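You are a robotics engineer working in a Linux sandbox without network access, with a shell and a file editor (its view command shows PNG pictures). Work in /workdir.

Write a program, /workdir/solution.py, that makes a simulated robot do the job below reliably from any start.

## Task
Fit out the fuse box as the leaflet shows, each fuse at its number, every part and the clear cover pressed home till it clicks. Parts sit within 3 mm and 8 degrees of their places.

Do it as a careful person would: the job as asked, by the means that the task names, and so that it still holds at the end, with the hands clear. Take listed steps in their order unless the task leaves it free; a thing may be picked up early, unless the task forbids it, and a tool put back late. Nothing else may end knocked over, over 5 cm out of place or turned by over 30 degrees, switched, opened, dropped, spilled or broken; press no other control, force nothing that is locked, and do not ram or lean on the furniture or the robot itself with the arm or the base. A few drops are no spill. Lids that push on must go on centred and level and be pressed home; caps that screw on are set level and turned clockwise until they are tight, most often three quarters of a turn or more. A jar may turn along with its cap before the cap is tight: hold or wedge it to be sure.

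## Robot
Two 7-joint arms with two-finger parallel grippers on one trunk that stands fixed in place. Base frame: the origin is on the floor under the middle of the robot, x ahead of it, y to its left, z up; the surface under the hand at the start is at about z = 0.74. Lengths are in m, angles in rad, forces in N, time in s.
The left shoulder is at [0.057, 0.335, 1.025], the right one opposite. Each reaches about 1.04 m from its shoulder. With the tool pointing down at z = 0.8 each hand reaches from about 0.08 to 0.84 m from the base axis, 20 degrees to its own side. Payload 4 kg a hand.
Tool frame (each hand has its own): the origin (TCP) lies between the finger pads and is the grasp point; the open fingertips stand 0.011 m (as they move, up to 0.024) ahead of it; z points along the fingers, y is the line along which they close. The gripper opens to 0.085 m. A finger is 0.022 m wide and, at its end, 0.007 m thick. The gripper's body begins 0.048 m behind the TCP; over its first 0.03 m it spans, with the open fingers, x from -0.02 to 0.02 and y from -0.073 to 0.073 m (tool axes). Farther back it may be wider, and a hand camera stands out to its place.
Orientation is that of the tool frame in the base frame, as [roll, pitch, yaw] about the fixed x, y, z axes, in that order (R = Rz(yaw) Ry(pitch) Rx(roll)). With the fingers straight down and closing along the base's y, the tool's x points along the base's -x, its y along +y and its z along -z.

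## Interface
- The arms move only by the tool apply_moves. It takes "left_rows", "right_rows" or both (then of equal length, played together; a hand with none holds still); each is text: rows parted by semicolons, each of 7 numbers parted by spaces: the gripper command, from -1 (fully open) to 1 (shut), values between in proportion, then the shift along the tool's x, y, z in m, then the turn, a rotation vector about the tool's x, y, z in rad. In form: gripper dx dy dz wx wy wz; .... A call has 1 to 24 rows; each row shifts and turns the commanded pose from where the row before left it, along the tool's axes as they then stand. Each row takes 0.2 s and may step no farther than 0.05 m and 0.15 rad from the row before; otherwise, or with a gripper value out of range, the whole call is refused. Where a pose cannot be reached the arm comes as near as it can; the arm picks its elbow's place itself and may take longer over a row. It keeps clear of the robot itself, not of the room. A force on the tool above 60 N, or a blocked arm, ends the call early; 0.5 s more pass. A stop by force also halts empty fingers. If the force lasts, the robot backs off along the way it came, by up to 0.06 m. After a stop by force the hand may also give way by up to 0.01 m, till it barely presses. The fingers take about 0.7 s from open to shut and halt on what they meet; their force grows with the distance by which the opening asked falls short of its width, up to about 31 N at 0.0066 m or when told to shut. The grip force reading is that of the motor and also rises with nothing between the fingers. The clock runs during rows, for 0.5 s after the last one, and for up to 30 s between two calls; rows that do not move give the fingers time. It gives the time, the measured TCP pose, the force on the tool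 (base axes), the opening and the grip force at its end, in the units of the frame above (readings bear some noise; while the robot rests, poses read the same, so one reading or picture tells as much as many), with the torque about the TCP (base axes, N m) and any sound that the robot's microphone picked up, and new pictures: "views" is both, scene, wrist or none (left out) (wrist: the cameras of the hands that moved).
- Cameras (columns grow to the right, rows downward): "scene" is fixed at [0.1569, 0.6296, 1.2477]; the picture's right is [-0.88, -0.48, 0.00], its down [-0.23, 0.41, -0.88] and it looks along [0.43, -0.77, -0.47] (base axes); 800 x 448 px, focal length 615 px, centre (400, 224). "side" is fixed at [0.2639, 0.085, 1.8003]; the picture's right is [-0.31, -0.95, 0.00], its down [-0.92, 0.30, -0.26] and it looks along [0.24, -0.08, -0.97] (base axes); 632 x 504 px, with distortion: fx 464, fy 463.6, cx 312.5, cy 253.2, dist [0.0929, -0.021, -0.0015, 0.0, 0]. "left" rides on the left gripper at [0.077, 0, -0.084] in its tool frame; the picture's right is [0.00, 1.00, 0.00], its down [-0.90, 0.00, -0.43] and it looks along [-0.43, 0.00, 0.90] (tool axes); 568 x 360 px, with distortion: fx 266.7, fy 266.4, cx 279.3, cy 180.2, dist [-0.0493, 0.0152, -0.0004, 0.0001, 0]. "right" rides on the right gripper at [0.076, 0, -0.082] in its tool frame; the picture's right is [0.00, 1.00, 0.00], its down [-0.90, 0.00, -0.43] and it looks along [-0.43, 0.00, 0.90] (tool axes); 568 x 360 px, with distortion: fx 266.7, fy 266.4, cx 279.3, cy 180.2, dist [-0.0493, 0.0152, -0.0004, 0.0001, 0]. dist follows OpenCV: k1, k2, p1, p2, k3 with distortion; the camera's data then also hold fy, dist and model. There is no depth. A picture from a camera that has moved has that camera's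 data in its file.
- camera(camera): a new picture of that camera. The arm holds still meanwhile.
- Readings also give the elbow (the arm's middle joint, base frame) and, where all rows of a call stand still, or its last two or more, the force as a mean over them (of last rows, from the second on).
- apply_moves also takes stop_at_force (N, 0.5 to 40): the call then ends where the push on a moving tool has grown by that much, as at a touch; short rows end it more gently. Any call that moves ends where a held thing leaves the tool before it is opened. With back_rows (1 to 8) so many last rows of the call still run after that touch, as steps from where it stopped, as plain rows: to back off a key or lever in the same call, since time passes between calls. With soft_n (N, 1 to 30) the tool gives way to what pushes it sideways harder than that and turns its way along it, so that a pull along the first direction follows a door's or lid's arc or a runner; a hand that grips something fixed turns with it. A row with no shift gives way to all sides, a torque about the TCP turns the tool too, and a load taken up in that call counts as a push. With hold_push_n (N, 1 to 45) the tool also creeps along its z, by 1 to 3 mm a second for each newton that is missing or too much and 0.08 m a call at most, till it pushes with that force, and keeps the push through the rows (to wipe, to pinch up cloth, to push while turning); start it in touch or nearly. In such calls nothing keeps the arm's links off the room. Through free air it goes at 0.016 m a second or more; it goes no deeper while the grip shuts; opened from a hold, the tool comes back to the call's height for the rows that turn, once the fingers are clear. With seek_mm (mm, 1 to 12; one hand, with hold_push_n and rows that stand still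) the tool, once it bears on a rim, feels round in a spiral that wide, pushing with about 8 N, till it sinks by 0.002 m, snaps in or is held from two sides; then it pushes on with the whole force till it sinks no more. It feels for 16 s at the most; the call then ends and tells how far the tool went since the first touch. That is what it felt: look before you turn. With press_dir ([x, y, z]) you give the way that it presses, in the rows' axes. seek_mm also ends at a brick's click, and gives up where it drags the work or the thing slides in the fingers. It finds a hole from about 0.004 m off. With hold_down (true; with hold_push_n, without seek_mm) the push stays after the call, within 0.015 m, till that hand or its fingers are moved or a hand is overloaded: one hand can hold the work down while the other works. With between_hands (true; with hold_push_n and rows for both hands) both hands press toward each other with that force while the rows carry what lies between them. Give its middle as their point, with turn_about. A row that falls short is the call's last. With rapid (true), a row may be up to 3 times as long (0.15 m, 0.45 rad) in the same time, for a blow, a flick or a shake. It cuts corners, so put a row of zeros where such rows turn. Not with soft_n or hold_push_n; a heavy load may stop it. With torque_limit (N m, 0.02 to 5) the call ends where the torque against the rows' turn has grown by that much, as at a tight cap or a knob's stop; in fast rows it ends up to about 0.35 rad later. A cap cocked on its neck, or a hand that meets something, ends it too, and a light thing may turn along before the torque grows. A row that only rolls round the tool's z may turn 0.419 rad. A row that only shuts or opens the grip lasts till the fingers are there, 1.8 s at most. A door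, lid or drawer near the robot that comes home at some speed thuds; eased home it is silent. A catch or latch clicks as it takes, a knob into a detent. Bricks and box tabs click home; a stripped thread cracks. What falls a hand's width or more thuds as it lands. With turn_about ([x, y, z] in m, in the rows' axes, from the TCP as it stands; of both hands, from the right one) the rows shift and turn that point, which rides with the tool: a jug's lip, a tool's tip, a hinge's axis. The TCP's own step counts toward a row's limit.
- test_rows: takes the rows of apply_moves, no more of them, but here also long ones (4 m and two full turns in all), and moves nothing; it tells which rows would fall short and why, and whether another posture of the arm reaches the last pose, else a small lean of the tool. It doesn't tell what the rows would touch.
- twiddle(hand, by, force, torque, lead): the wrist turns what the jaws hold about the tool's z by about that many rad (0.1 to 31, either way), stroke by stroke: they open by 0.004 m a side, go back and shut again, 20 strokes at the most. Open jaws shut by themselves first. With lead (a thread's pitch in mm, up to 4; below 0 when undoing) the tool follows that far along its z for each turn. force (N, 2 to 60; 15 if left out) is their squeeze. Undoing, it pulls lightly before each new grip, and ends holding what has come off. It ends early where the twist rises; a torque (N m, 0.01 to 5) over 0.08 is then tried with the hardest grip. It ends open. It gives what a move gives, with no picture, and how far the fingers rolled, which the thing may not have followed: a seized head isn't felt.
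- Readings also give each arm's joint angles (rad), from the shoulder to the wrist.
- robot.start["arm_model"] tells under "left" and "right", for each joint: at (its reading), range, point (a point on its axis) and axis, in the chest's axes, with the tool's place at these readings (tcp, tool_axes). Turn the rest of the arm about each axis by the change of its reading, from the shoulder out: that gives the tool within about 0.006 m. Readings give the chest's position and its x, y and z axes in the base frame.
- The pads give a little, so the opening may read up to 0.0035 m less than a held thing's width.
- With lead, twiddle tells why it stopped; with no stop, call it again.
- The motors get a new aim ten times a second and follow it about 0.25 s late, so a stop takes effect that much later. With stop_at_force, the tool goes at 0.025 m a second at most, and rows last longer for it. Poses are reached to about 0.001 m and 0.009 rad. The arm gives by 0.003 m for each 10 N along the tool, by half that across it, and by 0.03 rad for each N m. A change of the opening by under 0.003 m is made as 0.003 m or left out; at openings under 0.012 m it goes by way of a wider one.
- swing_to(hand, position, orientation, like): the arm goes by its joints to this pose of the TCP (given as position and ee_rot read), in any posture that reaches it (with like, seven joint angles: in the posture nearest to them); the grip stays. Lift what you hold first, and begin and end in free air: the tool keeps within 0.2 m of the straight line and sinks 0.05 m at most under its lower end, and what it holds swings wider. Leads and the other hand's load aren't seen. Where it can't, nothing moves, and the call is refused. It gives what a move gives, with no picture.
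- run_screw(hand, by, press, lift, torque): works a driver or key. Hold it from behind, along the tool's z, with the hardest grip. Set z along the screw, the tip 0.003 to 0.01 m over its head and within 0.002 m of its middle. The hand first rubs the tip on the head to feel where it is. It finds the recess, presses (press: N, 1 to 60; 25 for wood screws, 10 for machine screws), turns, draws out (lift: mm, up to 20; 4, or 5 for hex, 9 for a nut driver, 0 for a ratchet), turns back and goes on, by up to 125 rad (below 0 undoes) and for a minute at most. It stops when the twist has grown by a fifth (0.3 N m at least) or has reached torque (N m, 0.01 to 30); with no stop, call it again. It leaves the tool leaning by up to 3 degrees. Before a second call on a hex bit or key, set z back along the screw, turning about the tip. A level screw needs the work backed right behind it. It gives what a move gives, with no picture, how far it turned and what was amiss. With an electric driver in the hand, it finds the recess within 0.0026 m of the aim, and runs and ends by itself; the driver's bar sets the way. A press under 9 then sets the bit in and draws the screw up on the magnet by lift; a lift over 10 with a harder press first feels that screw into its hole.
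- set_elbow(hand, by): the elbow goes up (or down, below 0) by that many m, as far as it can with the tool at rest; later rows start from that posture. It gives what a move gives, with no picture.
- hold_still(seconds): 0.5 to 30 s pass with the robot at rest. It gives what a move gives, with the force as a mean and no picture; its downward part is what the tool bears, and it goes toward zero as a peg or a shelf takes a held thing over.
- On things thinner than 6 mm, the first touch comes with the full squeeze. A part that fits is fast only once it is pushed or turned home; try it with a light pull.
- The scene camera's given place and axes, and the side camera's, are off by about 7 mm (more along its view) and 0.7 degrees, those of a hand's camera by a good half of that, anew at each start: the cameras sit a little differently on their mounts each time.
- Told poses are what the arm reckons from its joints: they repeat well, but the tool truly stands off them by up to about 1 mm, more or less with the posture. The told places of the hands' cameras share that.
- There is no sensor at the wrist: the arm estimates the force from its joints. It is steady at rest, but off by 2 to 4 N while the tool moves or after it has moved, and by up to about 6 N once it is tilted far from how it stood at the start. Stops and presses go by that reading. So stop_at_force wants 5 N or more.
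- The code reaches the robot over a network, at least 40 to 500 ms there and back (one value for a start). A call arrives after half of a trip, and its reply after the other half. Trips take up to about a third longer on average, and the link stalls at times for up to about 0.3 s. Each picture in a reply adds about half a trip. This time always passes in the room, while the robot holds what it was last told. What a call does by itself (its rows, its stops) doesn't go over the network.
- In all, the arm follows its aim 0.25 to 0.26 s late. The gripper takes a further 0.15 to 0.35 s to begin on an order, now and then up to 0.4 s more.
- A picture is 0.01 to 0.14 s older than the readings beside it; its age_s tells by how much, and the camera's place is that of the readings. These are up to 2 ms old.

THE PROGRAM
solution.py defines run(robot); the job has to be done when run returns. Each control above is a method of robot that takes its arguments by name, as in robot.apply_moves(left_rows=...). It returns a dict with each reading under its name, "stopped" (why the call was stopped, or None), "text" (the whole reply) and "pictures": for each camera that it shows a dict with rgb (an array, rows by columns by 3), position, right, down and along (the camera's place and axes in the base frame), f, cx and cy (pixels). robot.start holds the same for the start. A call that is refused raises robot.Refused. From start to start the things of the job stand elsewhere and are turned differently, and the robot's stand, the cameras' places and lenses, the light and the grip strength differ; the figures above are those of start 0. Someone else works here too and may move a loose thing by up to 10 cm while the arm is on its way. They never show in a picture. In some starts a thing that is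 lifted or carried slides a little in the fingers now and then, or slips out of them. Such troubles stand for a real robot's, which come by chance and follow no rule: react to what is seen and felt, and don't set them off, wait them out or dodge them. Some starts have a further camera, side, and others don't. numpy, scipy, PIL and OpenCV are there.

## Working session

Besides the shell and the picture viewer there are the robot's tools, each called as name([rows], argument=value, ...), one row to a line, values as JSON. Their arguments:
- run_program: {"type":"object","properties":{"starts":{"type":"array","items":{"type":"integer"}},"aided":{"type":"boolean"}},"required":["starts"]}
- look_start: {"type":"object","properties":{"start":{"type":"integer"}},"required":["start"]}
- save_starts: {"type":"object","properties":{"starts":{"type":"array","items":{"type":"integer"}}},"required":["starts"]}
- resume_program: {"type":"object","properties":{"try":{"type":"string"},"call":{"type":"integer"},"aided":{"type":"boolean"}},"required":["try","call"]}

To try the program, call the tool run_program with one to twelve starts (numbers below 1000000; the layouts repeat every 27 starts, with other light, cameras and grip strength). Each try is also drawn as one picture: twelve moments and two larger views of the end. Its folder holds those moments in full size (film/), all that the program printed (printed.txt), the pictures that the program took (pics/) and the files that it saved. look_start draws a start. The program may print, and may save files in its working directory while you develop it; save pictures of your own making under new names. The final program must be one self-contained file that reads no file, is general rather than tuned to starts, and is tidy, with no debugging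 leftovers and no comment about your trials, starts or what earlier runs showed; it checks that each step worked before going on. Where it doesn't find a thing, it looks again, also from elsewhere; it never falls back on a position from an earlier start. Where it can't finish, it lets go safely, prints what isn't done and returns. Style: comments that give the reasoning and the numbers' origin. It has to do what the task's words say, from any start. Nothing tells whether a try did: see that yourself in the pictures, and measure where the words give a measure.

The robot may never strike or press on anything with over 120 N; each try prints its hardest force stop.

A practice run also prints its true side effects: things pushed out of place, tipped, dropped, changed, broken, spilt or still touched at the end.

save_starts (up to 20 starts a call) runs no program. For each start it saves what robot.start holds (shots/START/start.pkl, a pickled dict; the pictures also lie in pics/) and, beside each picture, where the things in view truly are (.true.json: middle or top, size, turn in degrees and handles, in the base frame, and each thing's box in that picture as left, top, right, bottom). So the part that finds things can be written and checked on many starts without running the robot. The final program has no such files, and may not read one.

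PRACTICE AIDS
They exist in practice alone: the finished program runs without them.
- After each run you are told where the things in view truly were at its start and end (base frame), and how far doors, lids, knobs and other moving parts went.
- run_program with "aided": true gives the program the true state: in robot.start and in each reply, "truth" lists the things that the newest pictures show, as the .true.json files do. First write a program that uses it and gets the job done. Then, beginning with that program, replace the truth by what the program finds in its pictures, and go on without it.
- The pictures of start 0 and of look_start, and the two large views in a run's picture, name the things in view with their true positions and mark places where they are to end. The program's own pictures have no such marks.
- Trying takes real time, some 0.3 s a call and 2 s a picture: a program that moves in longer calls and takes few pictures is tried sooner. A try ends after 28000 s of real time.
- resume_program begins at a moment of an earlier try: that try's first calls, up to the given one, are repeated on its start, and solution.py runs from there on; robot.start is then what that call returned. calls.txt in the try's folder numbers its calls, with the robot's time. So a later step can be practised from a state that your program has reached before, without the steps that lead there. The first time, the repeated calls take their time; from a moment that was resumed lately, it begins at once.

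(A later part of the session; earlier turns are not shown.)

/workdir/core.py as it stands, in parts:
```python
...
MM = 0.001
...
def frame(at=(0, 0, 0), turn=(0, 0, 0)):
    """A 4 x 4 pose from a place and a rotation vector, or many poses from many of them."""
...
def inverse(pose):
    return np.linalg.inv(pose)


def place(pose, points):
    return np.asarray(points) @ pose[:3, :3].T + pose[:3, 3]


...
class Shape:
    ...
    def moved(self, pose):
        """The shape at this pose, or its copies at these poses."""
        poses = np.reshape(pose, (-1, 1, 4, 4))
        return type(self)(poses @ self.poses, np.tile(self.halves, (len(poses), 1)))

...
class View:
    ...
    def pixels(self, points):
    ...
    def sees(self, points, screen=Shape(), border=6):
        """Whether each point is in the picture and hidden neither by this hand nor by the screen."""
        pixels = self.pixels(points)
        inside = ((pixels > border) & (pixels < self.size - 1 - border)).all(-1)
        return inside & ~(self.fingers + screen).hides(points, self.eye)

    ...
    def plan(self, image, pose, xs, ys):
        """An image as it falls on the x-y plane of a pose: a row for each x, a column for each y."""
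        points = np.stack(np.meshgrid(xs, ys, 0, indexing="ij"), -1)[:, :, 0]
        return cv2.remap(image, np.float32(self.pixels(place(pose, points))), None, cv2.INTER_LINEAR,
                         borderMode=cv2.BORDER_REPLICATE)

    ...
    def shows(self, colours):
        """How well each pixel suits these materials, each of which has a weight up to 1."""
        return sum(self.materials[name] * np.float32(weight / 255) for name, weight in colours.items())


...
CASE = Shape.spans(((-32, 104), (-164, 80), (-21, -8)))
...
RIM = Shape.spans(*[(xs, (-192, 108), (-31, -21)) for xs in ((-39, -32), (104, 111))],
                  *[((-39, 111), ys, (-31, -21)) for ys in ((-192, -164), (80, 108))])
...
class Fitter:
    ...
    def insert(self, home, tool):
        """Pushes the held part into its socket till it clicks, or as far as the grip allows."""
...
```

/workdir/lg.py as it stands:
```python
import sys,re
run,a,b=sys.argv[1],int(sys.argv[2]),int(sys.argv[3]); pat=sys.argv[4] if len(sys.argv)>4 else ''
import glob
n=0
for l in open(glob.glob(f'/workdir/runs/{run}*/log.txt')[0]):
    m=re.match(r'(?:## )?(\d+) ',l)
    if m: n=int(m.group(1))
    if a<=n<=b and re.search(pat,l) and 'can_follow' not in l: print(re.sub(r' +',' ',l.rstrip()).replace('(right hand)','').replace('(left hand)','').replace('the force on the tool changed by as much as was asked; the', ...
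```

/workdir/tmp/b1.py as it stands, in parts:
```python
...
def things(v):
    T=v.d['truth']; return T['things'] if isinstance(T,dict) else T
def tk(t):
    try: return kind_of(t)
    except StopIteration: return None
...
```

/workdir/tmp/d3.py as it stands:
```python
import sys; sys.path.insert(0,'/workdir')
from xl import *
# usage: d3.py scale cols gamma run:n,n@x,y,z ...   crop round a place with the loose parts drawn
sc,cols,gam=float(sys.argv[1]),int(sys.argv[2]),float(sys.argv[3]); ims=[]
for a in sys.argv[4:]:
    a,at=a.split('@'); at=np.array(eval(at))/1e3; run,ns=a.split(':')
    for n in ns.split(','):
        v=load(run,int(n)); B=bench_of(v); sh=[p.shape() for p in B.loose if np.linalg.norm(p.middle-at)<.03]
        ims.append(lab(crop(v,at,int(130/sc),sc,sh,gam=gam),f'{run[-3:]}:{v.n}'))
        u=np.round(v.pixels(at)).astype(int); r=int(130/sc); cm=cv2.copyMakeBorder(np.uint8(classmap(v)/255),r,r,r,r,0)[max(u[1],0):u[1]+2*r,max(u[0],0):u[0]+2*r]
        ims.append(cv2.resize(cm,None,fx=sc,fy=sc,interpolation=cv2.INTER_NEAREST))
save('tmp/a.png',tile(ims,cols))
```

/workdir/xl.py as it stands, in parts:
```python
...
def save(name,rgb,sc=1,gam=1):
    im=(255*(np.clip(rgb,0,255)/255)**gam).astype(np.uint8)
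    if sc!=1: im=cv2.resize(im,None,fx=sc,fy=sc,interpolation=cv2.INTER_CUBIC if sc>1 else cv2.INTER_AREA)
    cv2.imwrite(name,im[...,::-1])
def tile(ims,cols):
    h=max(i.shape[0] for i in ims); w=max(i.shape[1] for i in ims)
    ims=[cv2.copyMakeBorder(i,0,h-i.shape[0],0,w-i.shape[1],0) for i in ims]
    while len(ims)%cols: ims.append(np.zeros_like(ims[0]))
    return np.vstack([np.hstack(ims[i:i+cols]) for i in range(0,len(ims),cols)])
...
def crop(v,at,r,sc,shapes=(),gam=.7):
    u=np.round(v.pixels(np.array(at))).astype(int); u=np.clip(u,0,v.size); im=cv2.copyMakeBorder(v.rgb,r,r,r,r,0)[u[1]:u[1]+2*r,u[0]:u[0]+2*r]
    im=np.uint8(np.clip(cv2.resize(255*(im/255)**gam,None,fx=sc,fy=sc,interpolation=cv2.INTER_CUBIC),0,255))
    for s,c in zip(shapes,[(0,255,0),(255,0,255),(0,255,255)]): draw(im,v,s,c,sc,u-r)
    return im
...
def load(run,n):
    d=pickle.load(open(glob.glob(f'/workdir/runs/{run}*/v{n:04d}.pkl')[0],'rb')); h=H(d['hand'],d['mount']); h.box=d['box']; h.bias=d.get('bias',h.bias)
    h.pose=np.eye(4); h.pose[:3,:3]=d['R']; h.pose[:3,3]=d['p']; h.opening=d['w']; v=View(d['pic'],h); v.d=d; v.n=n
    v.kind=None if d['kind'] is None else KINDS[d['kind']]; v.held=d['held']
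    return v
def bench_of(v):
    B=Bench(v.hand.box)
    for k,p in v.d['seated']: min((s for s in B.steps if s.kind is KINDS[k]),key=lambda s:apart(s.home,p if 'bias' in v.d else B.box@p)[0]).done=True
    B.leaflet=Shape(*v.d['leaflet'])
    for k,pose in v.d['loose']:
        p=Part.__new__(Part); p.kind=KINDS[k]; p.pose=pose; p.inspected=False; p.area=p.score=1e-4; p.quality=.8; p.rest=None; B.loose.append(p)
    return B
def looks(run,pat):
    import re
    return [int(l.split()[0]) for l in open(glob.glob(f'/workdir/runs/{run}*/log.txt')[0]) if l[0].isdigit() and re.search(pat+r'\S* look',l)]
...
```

View /workdir/tmp/a.png

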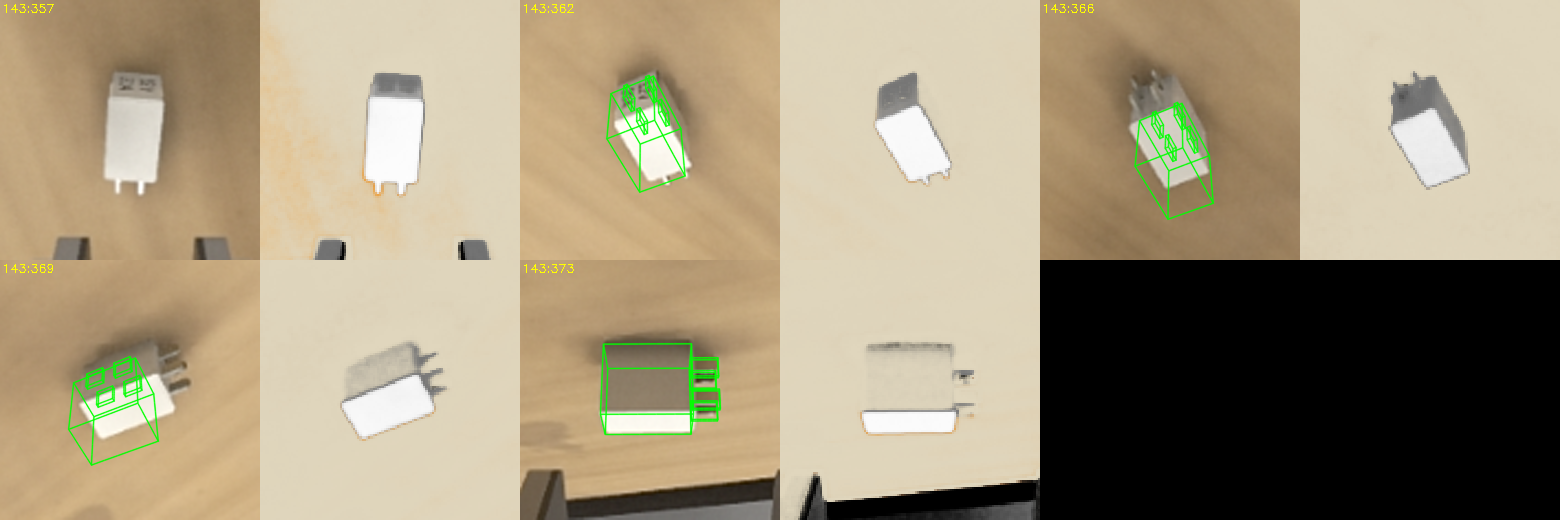

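```bash
cd /workdir && python lg.py 038_start145 120 420 '##|new|insp.*->|track|gone|grope.*(TOUCH|w[12][0-9]\.)|press|chosen' | cut -c1-140 | head -70; echo; python lg.py 038_start140 130 430 '##|insp.*->|grope.*(TOUCH|w[12][0-9]\.)|press/push' | cut -c1-140
```

```text
## 124 t=233 cpu=56 real=479 DROP black relay [-4.5 55.7 38.2]
## 126 t=236 cpu=56 real=482 black relay: dropped on purpose
 new black relay [ 526.6 -151.4 751.1] free head -162 cant 90 q 0.68 cr 0
 inspected black relay -> None
 new black relay [ 526.6 -152.4 752.7] free head -72 cant 90 q 0.64 cr 0
153 296s put_in/locate/grope r 1 [597.7 -34.8 798.2] w14.8 F [-1. 1. 4.]
154 298s put_in/locate/grope/draw_up r 1 14 [597.5 -35.6 809. ] w14.8 F [ 0. -1. 2.]
155 300s put_in/locate/grope/draw_up/rise r 2 [598. -36.2 842.4] w14.8 F [ 0. -0. 2.]
157 303s put_in/locate/grope/lay_down/first_reached r 6 [408.4 115. 798. ] w14.8 F [-1. -2. 2.] [ 0.6 1. -0.7 1.4 0.6 1. 1.5] el 1.27
158 304s put_in/locate/grope/lay_down r 1 [408.6 114.6 773.9] w14.8 F [-0. -0. 1.]
159 307s put_in/locate/grope/lay_down/touch_down r 6 6 [409. 114. 766.1] w14.8 F [-1. -0. 2.] in row 6 : TOUCH
160 308s put_in/locate/grope/lay_down/let_go r 1 [409. 114. 766.1] w23.2 F [-1. -0. 2.]
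161 310s put_in/locate/grope/lay_down/let_go/rise r 3 [408.2 114.8 821.5] w23.2 F [-2. -1. 0.]
 new black relay [408.9 114.4 752.7] down head -16 cant 90 q 0.74 cr 0
 inspected black relay -> black relay [405.1 114.4 752.7] down head 172 cant 90 q 0.66 cr 0
 new blue 15 A fuse [ 698.6 -195.8 753.4] up head 90 cant 90 q 0.60 cr 1
 inspected black relay -> black relay [ 777.4 -247.2 747.6] flat head -127 cant 0 q 0.92 cr 0
 track True black relay [ 778.4 -247.4 747.6] flat head -127 cant 0 q 0.92 cr 0 moved [ 1.1 -0.2 0. ] 0.0
 chosen axis 0 off 0 lean 20 tilt -0 open 34 tiplow 741.2 aside -0 at [ 772.8 -243.1 767. ]
 new black relay [467.2 53. 747.5] flat head -15 cant 0 q 0.95 cr 0
 track True black relay [467.2 52.3 747.5] flat head -15 cant 0 q 0.95 cr 0 moved [-0.1 -0.7 -0. ] 0.0
 chosen axis 0 off 0 lean 60 tilt -0 open 34 tiplow 740.4 aside -2 at [461.8 32.1 761.6]
## 213 t=418 cpu=84 real=710 DROP black relay [69. 56.3 39.8]
## 215 t=421 cpu=84 real=713 black relay: dropped on purpose
 inspected black relay -> None
 new black relay [ 526.1 -158.3 751. ] free head 11 cant 90 q 0.65 cr 0
239 467s put_in/locate/grope r 1 [665.3 -28.2 815.8] w21.3 F [-2. 6. 14.]
240 468s put_in/locate/grope/draw_up r 1 14 [664.9 -25.5 822.4] w16.8 F [ 2. 11. 7.]
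241 470s put_in/locate/grope/draw_up/rise r 2 [665.7 -34.7 854.2] w16.5 F [-2. 0. 4.]
243 472s put_in/locate/grope/lay_down/first_reached r 5 [470. 60.9 810.6] w16.5 F [-1. -2. 3.] [ 0.4 1. -0.7 1.3 0.7 1.1 1.7] el 1.27
244 473s put_in/locate/grope/lay_down r 1 [469.5 61.9 790.9] w16.0 F [-5. -3. 13.]
245 475s put_in/locate/grope/lay_down/touch_down r 9 6 [469.9 62.5 790.5] w15.7 F [-0. -1. 2.] in row 5 : TOUCH
246 477s put_in/locate/grope/lay_down/touch_down r 9 6 [469.7 61.8 790.3] w15.7 F [-1. -2. 2.] in row 4 : TOUCH
247 478s put_in/locate/grope/lay_down/touch_down r 9 6 [469.7 61.9 790.3] w15.7 F [-1. -1. 2.] in row 4 : TOUCH
248 480s put_in/locate/grope/lay_down/let_go r 1 [469.7 61.9 790.3] w24.4 F [-1. -1. 1.]
249 482s put_in/locate/grope/lay_down/let_go/rise r 3 [469.5 61.7 844.3] w24.4 F [-2. -1. 1.]
 new black relay [475. 66.3 752.7] down head -16 cant 90 q 0.71 cr 0
 inspected black relay -> black relay [471.5 65.4 752.7] down head 171 cant 90 q 0.69 cr 0
 track True black relay [471.5 65.4 752.7] down head 171 cant 90 q 0.69 cr 0 moved [0. 0. 0.] 0.0
 chosen axis 0 off 0 lean 40 tilt 0 open 34 tiplow 744.3 aside 4 at [470.1 56.8 769.2]
 gone black relay [ 526.1 -158.3 751. ] free head 11 cant 90 q 0.65 cr 0
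 new black relay [408. 31.2 747.5] flat head 175 cant 0 q 0.92 cr 0
 track True black relay [407.2 31.8 747.5] flat head 175 cant 0 q 0.92 cr 0 moved [-0.7 0.6 0. ] 0.0
 chosen axis 0 off 0 lean 0 tilt 0 open 34 tiplow 741.2 aside 0 at [407.2 31.8 764.5]
 new black relay [467.9 54.4 747.5] flat head -16 cant 0 q 0.90 cr 0
 track True black relay [467.7 54.5 747.5] flat head -15 cant 0 q 0.90 cr 0 moved [-0.2 0.2 0. ] 0.2
 chosen axis 0 off 0 lean 60 tilt -0 open 34 tiplow 740.4 aside -2 at [462.2 34.4 761.6]
317 615s press/first_reached r 4 [665.3 -10.6 848.1] w0.0 F [-1. -1. -1.] [ 0.6 1.1 0.2 0.7 -0.2 1.4 -2. ] el 1.21
318 616s press r 1 [665.1 -11.6 828.8] w0.0 F [-2. -0. 0.]
319 618s press/push r 6 16 [664.2 -12.6 822.5] w0.0 F [ 2. 1. 16.]
320 619s press/rise r 2 [663.1 -12.7 862. ] w0.0 F [-0. -0. 0.]
## 320 t=619 cpu=104 real=979 black relay is home
 new diode [ 669.5 -511.1 749. ] flat head 3 cant 0 q 0.57 cr 1
 inspected white relay -> white relay [ 567.1 -563.4 747.7] flat head 35 cant 0 q 0.90 cr 1
 track True white relay [ 567.4 -563.6 747.7] flat head 35 cant 0 q 0.90 cr 1 moved [ 0.3 -0.2 0. ] 0.0
 chosen axis 0 off 0 lean 0 tilt 0 open 31 tiplow 741.1 aside -4 at [ 569.7 -566.9 764.8]
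 new white relay [467.4 52.8 747.5] flat head -16 cant 0 q 0.94 cr 0
 track True white relay [467. 54.1 747.5] flat head -15 cant 0 q 0.94 cr 0 moved [-0.4 1.3 0. ] 1.3
 chosen axis 0 off 0 lean 60 tilt -0 open 34 tiplow 740.4 aside -2 at [461.8 33.9 761.6]
## 361 t=709 cpu=119 real=1104 DROP white relay [68.5 20.1 38.3]
## 363 t=713 cpu=119 real=1107 white relay: dropped on purpose
 new white relay [648.4 -47.1 760.4] up head 91 cant 90 q 0.64 cr 1
 inspected white relay -> None
 new white relay [793.5 190.2 747.5] free head 168 cant 0 q 0.69 cr 0
 new white relay [ 647.4 -160.4 752.7] down head -84 cant 90 q 0.58 cr 1
 new white relay [ 578.8 -165.1 752.7] down head -90 cant 90 q 0.56 cr 1
 track True white relay [ 752.7 -161. 747.6] flat head -71 cant 0 q 0.92 cr 0 moved [-0.5 0.5 0. ] 0.1
 chosen axis 0 off 0 lean 20 tilt 0 open 34 tiplow 741.2 aside 0 at [ 746.1 -163.3 766.9]
 new white relay [467.7 52.5 747.5] flat head -16 cant 0 q 0.94 cr 0
 track True white relay [467.1 52.5 747.5] flat head -15 cant 0 q 0.94 cr 0 moved [-0.5 0. -0. ] 0.6

## 134 t=226 cpu=61 real=455 DROP black relay [31.7 55.4 39.1]
## 136 t=229 cpu=61 real=458 black relay: dropped on purpose
 inspected black relay -> black relay [648.9 140.9 761.9] free head -93 cant 87 q 0.57 cr 1
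## 157 t=276 cpu=73 real=519 black relay: it does not lie as was thought
 inspected black relay -> black relay [648.7 138.9 765.8] free head -100 cant 89 q 0.56 cr 1
 inspected black relay -> black relay [429.2 123.3 751. ] edge head -12 cant 90 q 0.85 cr 0
## 229 t=413 cpu=98 real=698 DROP black relay [-7.8 55.5 38.9]
## 231 t=416 cpu=98 real=702 black relay: dropped on purpose
 inspected black relay -> black relay [524.6 109.2 751. ] edge head -153 cant 90 q 0.84 cr 0
313 571s press/push r 6 16 [665.8 85.6 821.9] w0.0 F [ 2. -1. 15.]
## 314 t=572 cpu=115 real=909 black relay is home
## 346 t=631 cpu=119 real=988 DROP white relay [24.7 19.1 38.8]
## 348 t=634 cpu=119 real=992 white relay: dropped on purpose
 inspected white relay -> white relay [623. 49.9 784.2] free head 0 cant 89 q 0.61 cr 1
425 777s press/push r 6 16 [665.6 49.5 822. ] w0.0 F [ 2. -3. 15.]
## 426 t=778 cpu=143 real=1186 white relay is home
## 426 t=778 cpu=143 real=1186 Not fitted: white relay, black relay, flasher, igniter, diode, green 30 A fuse, blue 15 A fuse, red 10 A fuse
## 428 t=782 cpu=143 real=1191 end
```

```bash
cd /workdir && cat > tmp/fp.py <<'E'
# false finds in the logs of aided runs
import sys; sys.path.insert(0,'/workdir'); sys.path.insert(0,'/workdir/tmp')
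from b1 import *
for d in sorted(glob.glob(f'/workdir/runs/{sys.argv[1]}*')):
    run=os.path.basename(d); lk=[]; first=True
    for l in open(d+'/log.txt'):
        m=re.match(r'(\d+) (\S*) look',l)
        if m: lk.append(int(m.group(1))); w=m.group(2)
        m=re.match(r'   new (.*?) \[(.*?)\] (\S+) .* q (\S+)',l)
        if m:
            at=np.array([float(x) for x in m.group(2).split()])/1e3; vs=[load(run,n) for n in lk[-(15 if w.startswith('survey') else 1):]]
            T=[t for v in vs for t in things(v)]; near=[t for t in T if np.linalg.norm((t['centre']-at)[:2])<.012]
            if not any(tk(t) and tk(t).name==m.group(1) for t in near):
                t=min(T,key=lambda t:np.linalg.norm(t['centre']-at)); 
                print(run[9:],lk[-1],w[-18:],m.group(1),m.group(3),m.group(4),'box',np.round(place(inverse(vs[0].hand.box),at)*1e3).astype(int),'|',t['name'] if np.linalg.norm(t['centre']-at)<.075*('cover' in t['name'])+.02 else '')
E
python tmp/fp.py 038
```

```text
140 355 locate/survey_view white relay free 0.78 box [-87 -61 -23] | round flasher
141 152 locate/survey_view black relay free 0.80 box [ 243 -289  -18] | round flasher
141 476 _in/fetch/approach diode flat 0.65 box [  69 -444  -22] | 
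141 476 _in/fetch/approach diode flat 0.62 box [  94 -444  -22] | 
141 509 locate/survey_view white relay up 0.55 box [ 49 -93 -11] | 
141 509 locate/survey_view white relay down 0.55 box [ 48 -52 -18] | 
142 184 locate/survey_view blue 15 A fuse up 0.61 box [99 10 -1] | 
142 189 _in/fetch/approach blue 15 A fuse edge 0.75 box [101 -63   2] | 
142 269 locate/survey_view white relay free 0.73 box [ 246 -283  -23] | round flasher
142 269 locate/survey_view white relay up 0.76 box [ 50  20 -11] | 
142 269 locate/survey_view white relay up 0.71 box [ 50 -16 -11] | 
142 269 locate/survey_view white relay up 0.65 box [ 50 -93 -11] | 
142 269 locate/survey_view white relay up 0.65 box [ 49 -51 -11] | 
142 269 locate/survey_view white relay up 0.61 box [ 50  56 -11] | 
142 272 locate/survey_view white relay free 0.63 box [139 219 -23] | clear fuse cover
142 272 locate/survey_view white relay free 0.80 box [ 251 -278  -23] | round flasher
142 272 locate/survey_view white relay up 0.66 box [  12 -144  -11] | 
142 272 locate/survey_view white relay down 0.61 box [ 48 -52 -18] | 
142 272 locate/survey_view white relay up 0.56 box [ 49 -16 -11] | 
142 275 locate/survey_view white relay down 0.69 box [ 48  20 -18] | 
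142 275 locate/survey_view white relay up 0.58 box [ 49  57 -11] | 
142 275 locate/survey_view white relay down 0.65 box [ 49 -94 -18] | 
142 275 locate/survey_view white relay down 0.58 box [-19 -99 -18] | 
142 278 locate/survey_view white relay free 0.74 box [133 217 -20] | clear fuse cover
142 278 locate/survey_view white relay free 0.73 box [ 241 -280  -23] | round flasher
142 356 locate/survey_view white relay up 0.77 box [ 85  33 -11] | 
143 139 locate/survey_view black relay free 0.77 box [  -8 -204  -23] | 
143 139 locate/survey_view blue 15 A fuse up 0.66 box [ 99 -96  -1] | 
143 149 locate/survey_view black relay free 0.87 box [-155 -122  -23] | round flasher
143 211 locate/survey_view black relay free 0.77 box [ -13 -204  -23] | 
143 221 locate/survey_view black relay free 0.82 box [-155 -121  -23] | round flasher
144 323 locate/survey_view white relay up 0.66 box [ 50 -93 -11] | 
144 323 locate/survey_view white relay down 0.60 box [-19 -97 -18] | 
144 323 locate/survey_view white relay up 0.62 box [ 49 -52 -11] | 
144 323 locate/survey_view white relay up 0.62 box [ 50 -16 -11] | 
144 323 locate/survey_view white relay down 0.58 box [ 49  21 -18] | 
145 135 locate/survey_view black relay free 0.68 box [-71 -84 -20] | 
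145 140 locate/survey_view black relay free 0.64 box [-71 -85 -18] | 
145 183 _in/locate/inspect blue 15 A fuse up 0.60 box [ 101 -128  -18] | 
145 220 locate/survey_view black relay free 0.65 box [-71 -91 -20] | blue igniter
145 331 _in/locate/inspect diode flat 0.57 box [  72 -444  -22] | 
145 366 locate/survey_view white relay up 0.64 box [ 51  20 -11] | 
145 371 locate/survey_view white relay free 0.69 box [196 258 -23] | clear fuse cover
145 371 locate/survey_view white relay down 0.58 box [ 50 -93 -18] | 
145 371 locate/survey_view white relay down 0.56 box [-19 -98 -18] | 
146 174 locate/survey_view flasher free 0.71 box [-115 -203  -17] | white relay
146 174 locate/survey_view flasher free 0.74 box [ 178 -204  -14] | black relay
146 200 locate/survey_view flasher free 0.94 box [163 210 -17] | clear fuse cover
146 203 locate/survey_view flasher free 0.87 box [161 214 -17] | clear fuse cover
146 203 locate/survey_view flasher free 0.70 box [ 145 -149  -17] | white relayTraceback (most recent call last):
  File "/workdir/tmp/fp.py", line 14, in <module>
    t=min(T,key=lambda t:np.linalg.norm(t['centre']-at));
ValueError: min() iterable argument is empty
```

```bash
cd /workdir && python tmp/d3.py 2 6 .6 038_start142:189@647,18,772 038_start142:184@646,91,769 038_start143:139@539,-322,748 038_start145:135@526,-151,751 038_start141:476@616,-476,748 038_start142:356@632,115,760
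```

```text
(no output)
```

View /workdir/tmp/a.png

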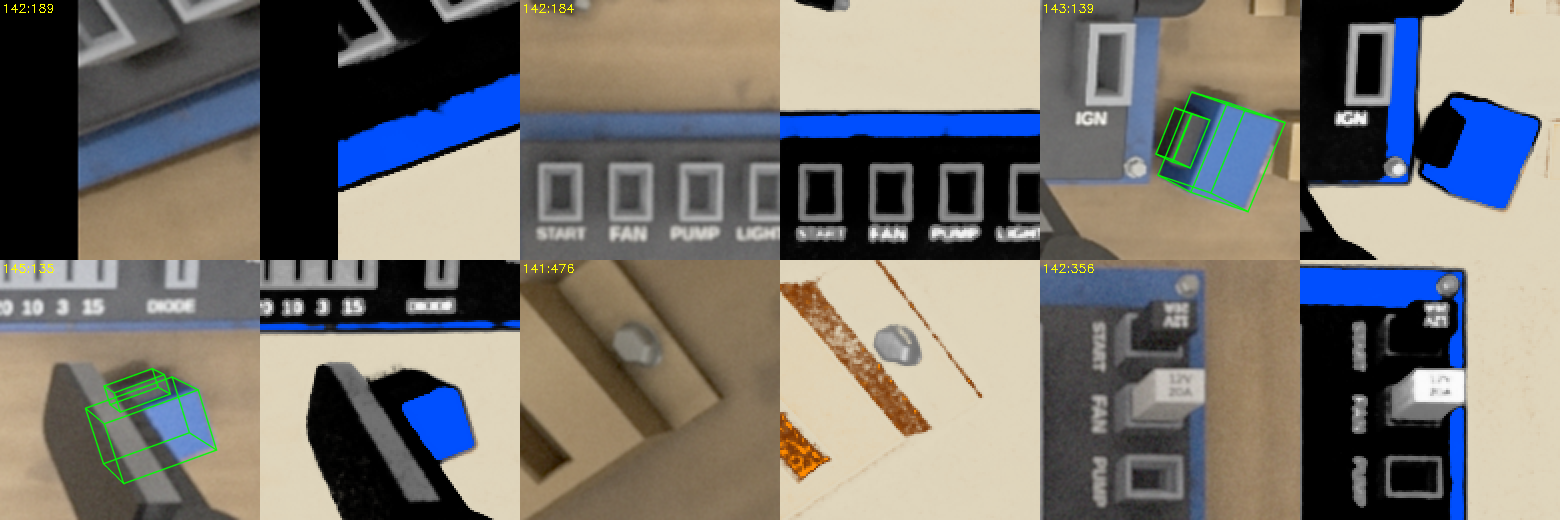

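```bash
cd /workdir && python - <<'E'
from xl import *
ims=[]
for run,n,at in (('038_start142',189,(.647,.018,.755)),('038_start142',184,(.65,.09,.755)),('038_start143',139,(.65,-.214,.755)),('038_start145',183,(.70,-.195,.755))):
    v=load(run,n); B=bench_of(v); print(v.hand.name,v.pixels(np.array(at)))
    ims.append(crop(v,at,50,4,[RIM.moved(B.box),CASE.moved(B.box)],.6))
save('tmp/a.png',tile(ims,4))
E
```

```text
left [ 50.17 130.63]
left [310.03 144.5 ]
right [406.13 150.2 ]
right [247.73  13.98]
```

View /workdir/tmp/a.png

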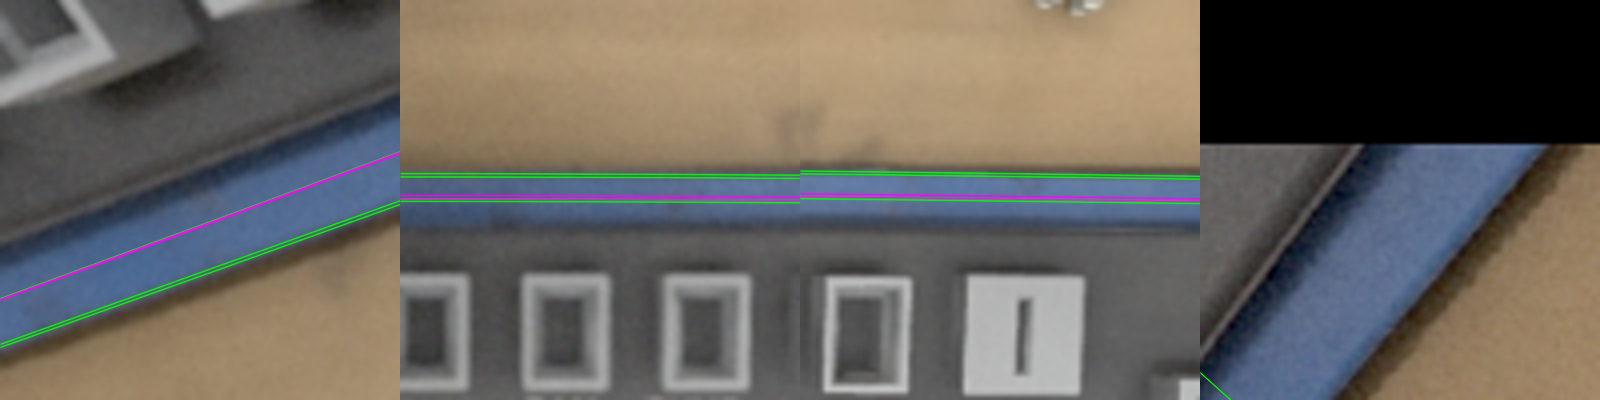

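```bash
cd /workdir && python - <<'E'
from xl import *
ims=[]
for run in ('038_start142','038_start146'):
  last=load(run,looks(run,'survey')[0]); box=last.hand.box
  for n in looks(run,'survey|find_box'):
    v=load(run,n)
    if 'survey' not in v.d['where']: continue
    xs=np.arange(-50,120,.25)*MM; ys=np.arange(-200,115,.25)*MM
    e=place(inverse(box),v.eye)*1e3
    if not v.sees(place(box,np.array([(.03,-.04,0)])))[0]: continue
    P=v.plan(v.shows(dict(blue=1)),box@frame(-Z*.008),xs,ys); K=v.plan(v.shows(dict(black=1)),box@frame(-Z*.008),xs,ys)
    r=np.median(P[:,(ys>-.1)&(ys<.05)],1)>.5; c=np.median(P[(xs>.015)&(xs<.04)],0)>.5
    print(run,n,e.round(),'x',(xs[1:][r[1:]!=r[:-1]]*1e3).round(1),'y',(ys[1:][c[1:]!=c[:-1]]*1e3).round(1))
E
```

```text
Traceback (most recent call last):
  File "<stdin>", line 6, in <module>
  File "/workdir/xl.py", line 59, in load
    d=pickle.load(open(glob.glob(f'/workdir/runs/{run}*/v{n:04d}.pkl')[0],'rb')); h=H(d['hand'],d['mount']); h.box=d['box']; h.bias=d.get('bias',h.bias)
                       ~~~~~~~~~~~~~~~~~~~~~~~~~~~~~~~~~~~~~~~~~~~~~~~^^^
IndexError: list index out of range
```

```bash
cd /workdir && python - <<'E'
from xl import *
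for run in ('038_start142','038_start146','038_start143'):
  for n in looks(run,'survey')[:22]:
    try: v=load(run,n)
    except IndexError: continue
    box=v.hand.box
    xs=np.arange(-50,120,.25)*MM; ys=np.arange(-200,115,.25)*MM
    e=place(inverse(box),v.eye)*1e3
    if not v.sees(place(box,np.array([(.03,-.04,0)])))[0]: continue
    P=v.plan(v.shows(dict(blue=1)),box@frame(-Z*.008),xs,ys)
    r=np.median(P[:,(ys>-.1)&(ys<.05)],1)>.5; c=np.median(P[(xs>.015)&(xs<.04)],0)>.5
    print(run,n,e.round(),'x',(xs[1:][r[1:]!=r[:-1]]*1e3).round(1),'y',(ys[1:][c[1:]!=c[:-1]]*1e3).round(1))
E
```

```text
038_start142 60 [ 54.  38. 278.] x [-33.5 -31.8  96.2 108. ] y [-181.2 -167.8   80.5  104.2]
038_start142 63 [224.  39. 276.] x [104.8 117. ] y [ 80.5 104.2]
038_start142 77 [-150.   38.  271.] x [-45.  -37.8  93.8  97.5] y [ 79.2 103. ]
038_start142 80 [-147. -183.  271.] x [-44.8 -35.5  93.5  97.8] y [-191.  -169.2]
038_start142 101 [  49. -184.  272.] x [-32.5 -30.5  96.8 108. ] y [-190.2 -169.2   77.8   93.8]
038_start142 142 [ -1.  42. 277.] x [-35.5 -31.8  95.  105.2] y [-181.2 -167.8   80.5  103.8]
038_start142 184 [ 83.  42. 278.] x [ 98.  109.5] y [-180.8 -167.5   80.2  104.2]
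038_start142 269 [ 87.   8. 278.] x [ 97.8 109. ] y [-182.5 -166.8   80.   102.5]
038_start142 272 [ 74. -82. 278.] x [ 96.8 108. ] y [-186.5 -167.    79.    98.2]
038_start142 275 [ 73. 118. 277.] x [ 97.  109.5] y [-177.8 -171.5   82.2  108.2]
038_start142 278 [215. -82. 276.] x [104.2 116. ] y [-186. -167.]
038_start142 356 [-66. -81. 272.] x [-39.2 -32.8  94.8 101.8] y [-185.8 -168.2   78.2   98. ]
038_start146 60 [ 54.  40. 268.] x [-32.8 -30.8  97.  109. ] y [-180.5 -167.2   80.8  104.8]
038_start146 63 [223.  39. 268.] x [104.8 117.2] y [ 80.5 104.8]
038_start146 77 [-148.   38.  278.] x [-43.8 -37.8  94.2  98.8] y [ 79.8 103.8]
038_start146 80 [-146. -182.  276.] x [-44.2 -34.8  94.5  99.8] y [-190.5 -168.8]
038_start146 101 [  51. -184.  277.] x [-33.  -30.2  97.2 108.2] y [-190.5 -169.2   78.    94.5]
038_start146 174 [ 85. -95. 276.] x [ 97.5 109.2] y [-186.5 -167.8   79.    98.5]
038_start146 200 [ 70. -82. 268.] x [-31.5 -30.2  98.  109.8] y [-186.  -166.8   80.5   99.8]
038_start146 203 [214. -79. 268.] x [104.8 117.2] y [-185.5 -166.5]
038_start146 219 [-65. -82. 277.] x [-39.2 -32.5  95.5 102.8] y [-185.5 -168.    78.8   98.8]
038_start146 315 [ 71. 120. 269.] x [ 98. 110.] y [-176.5 -170.8   83.   109.2]
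038_start146 376 [  19. -100.  277.] x [-35.  -31.5  95.5 106.2] y [-186.5 -167.8   78.8   98. ]
038_start146 381 [ 73. -78. 268.] x [ 97.5 109. ] y [-185.5 -166.5   80.    99.5]
038_start143 47 [ 47. 240. 272.] x [-33.5 -30.2  97.2 108.2] y [86.5]
038_start143 67 [-146.   22.  273.] x [-44.5 -35.8  94.5  98.5] y [ 79.  103.5]
038_start143 70 [-146. -206.  272.] x [-44.2 -34.5  95.   99. ] y [-192.8 -169.5]
038_start143 85 [  54. -213.  272.] x [-33.  -31.5  96.8 108. ] y [-192.2 -170.2   78.2   93.2]
038_start143 88 [ 54.  19. 270.] x [-32.8 -31.8  96.  107.8] y [-181.5 -166.8   80.2  103.3]
038_start143 91 [225.  18. 272.] x [105.  117.2] y [ 80.5 103.8]
038_start143 139 [ 87.  41. 272.] x [ 97.8 109.5] y [-180.2 -167.5   80.8  104.5]
038_start143 144 [ 68. 120. 272.] x [ 97.8 109.2] y [-176.5 -171.5   82.8  108.8]
038_start143 149 [ 74. -81. 269.] x [ 96.8 108.2] y [-186.2 -167.8   79.    98.5]
038_start143 211 [ 54.  42. 270.] x [ 96.2 107.8] y [-180.5 -167.8   80.2  104.5]
038_start143 216 [ 67. 119. 271.] x [ 97.8 109.2] y [-177.2 -172.    82.2  108.5]
038_start143 221 [ 74. -81. 272.] x [ 97.2 108.8] y [-186.  -167.2   83.8   99.5]
```

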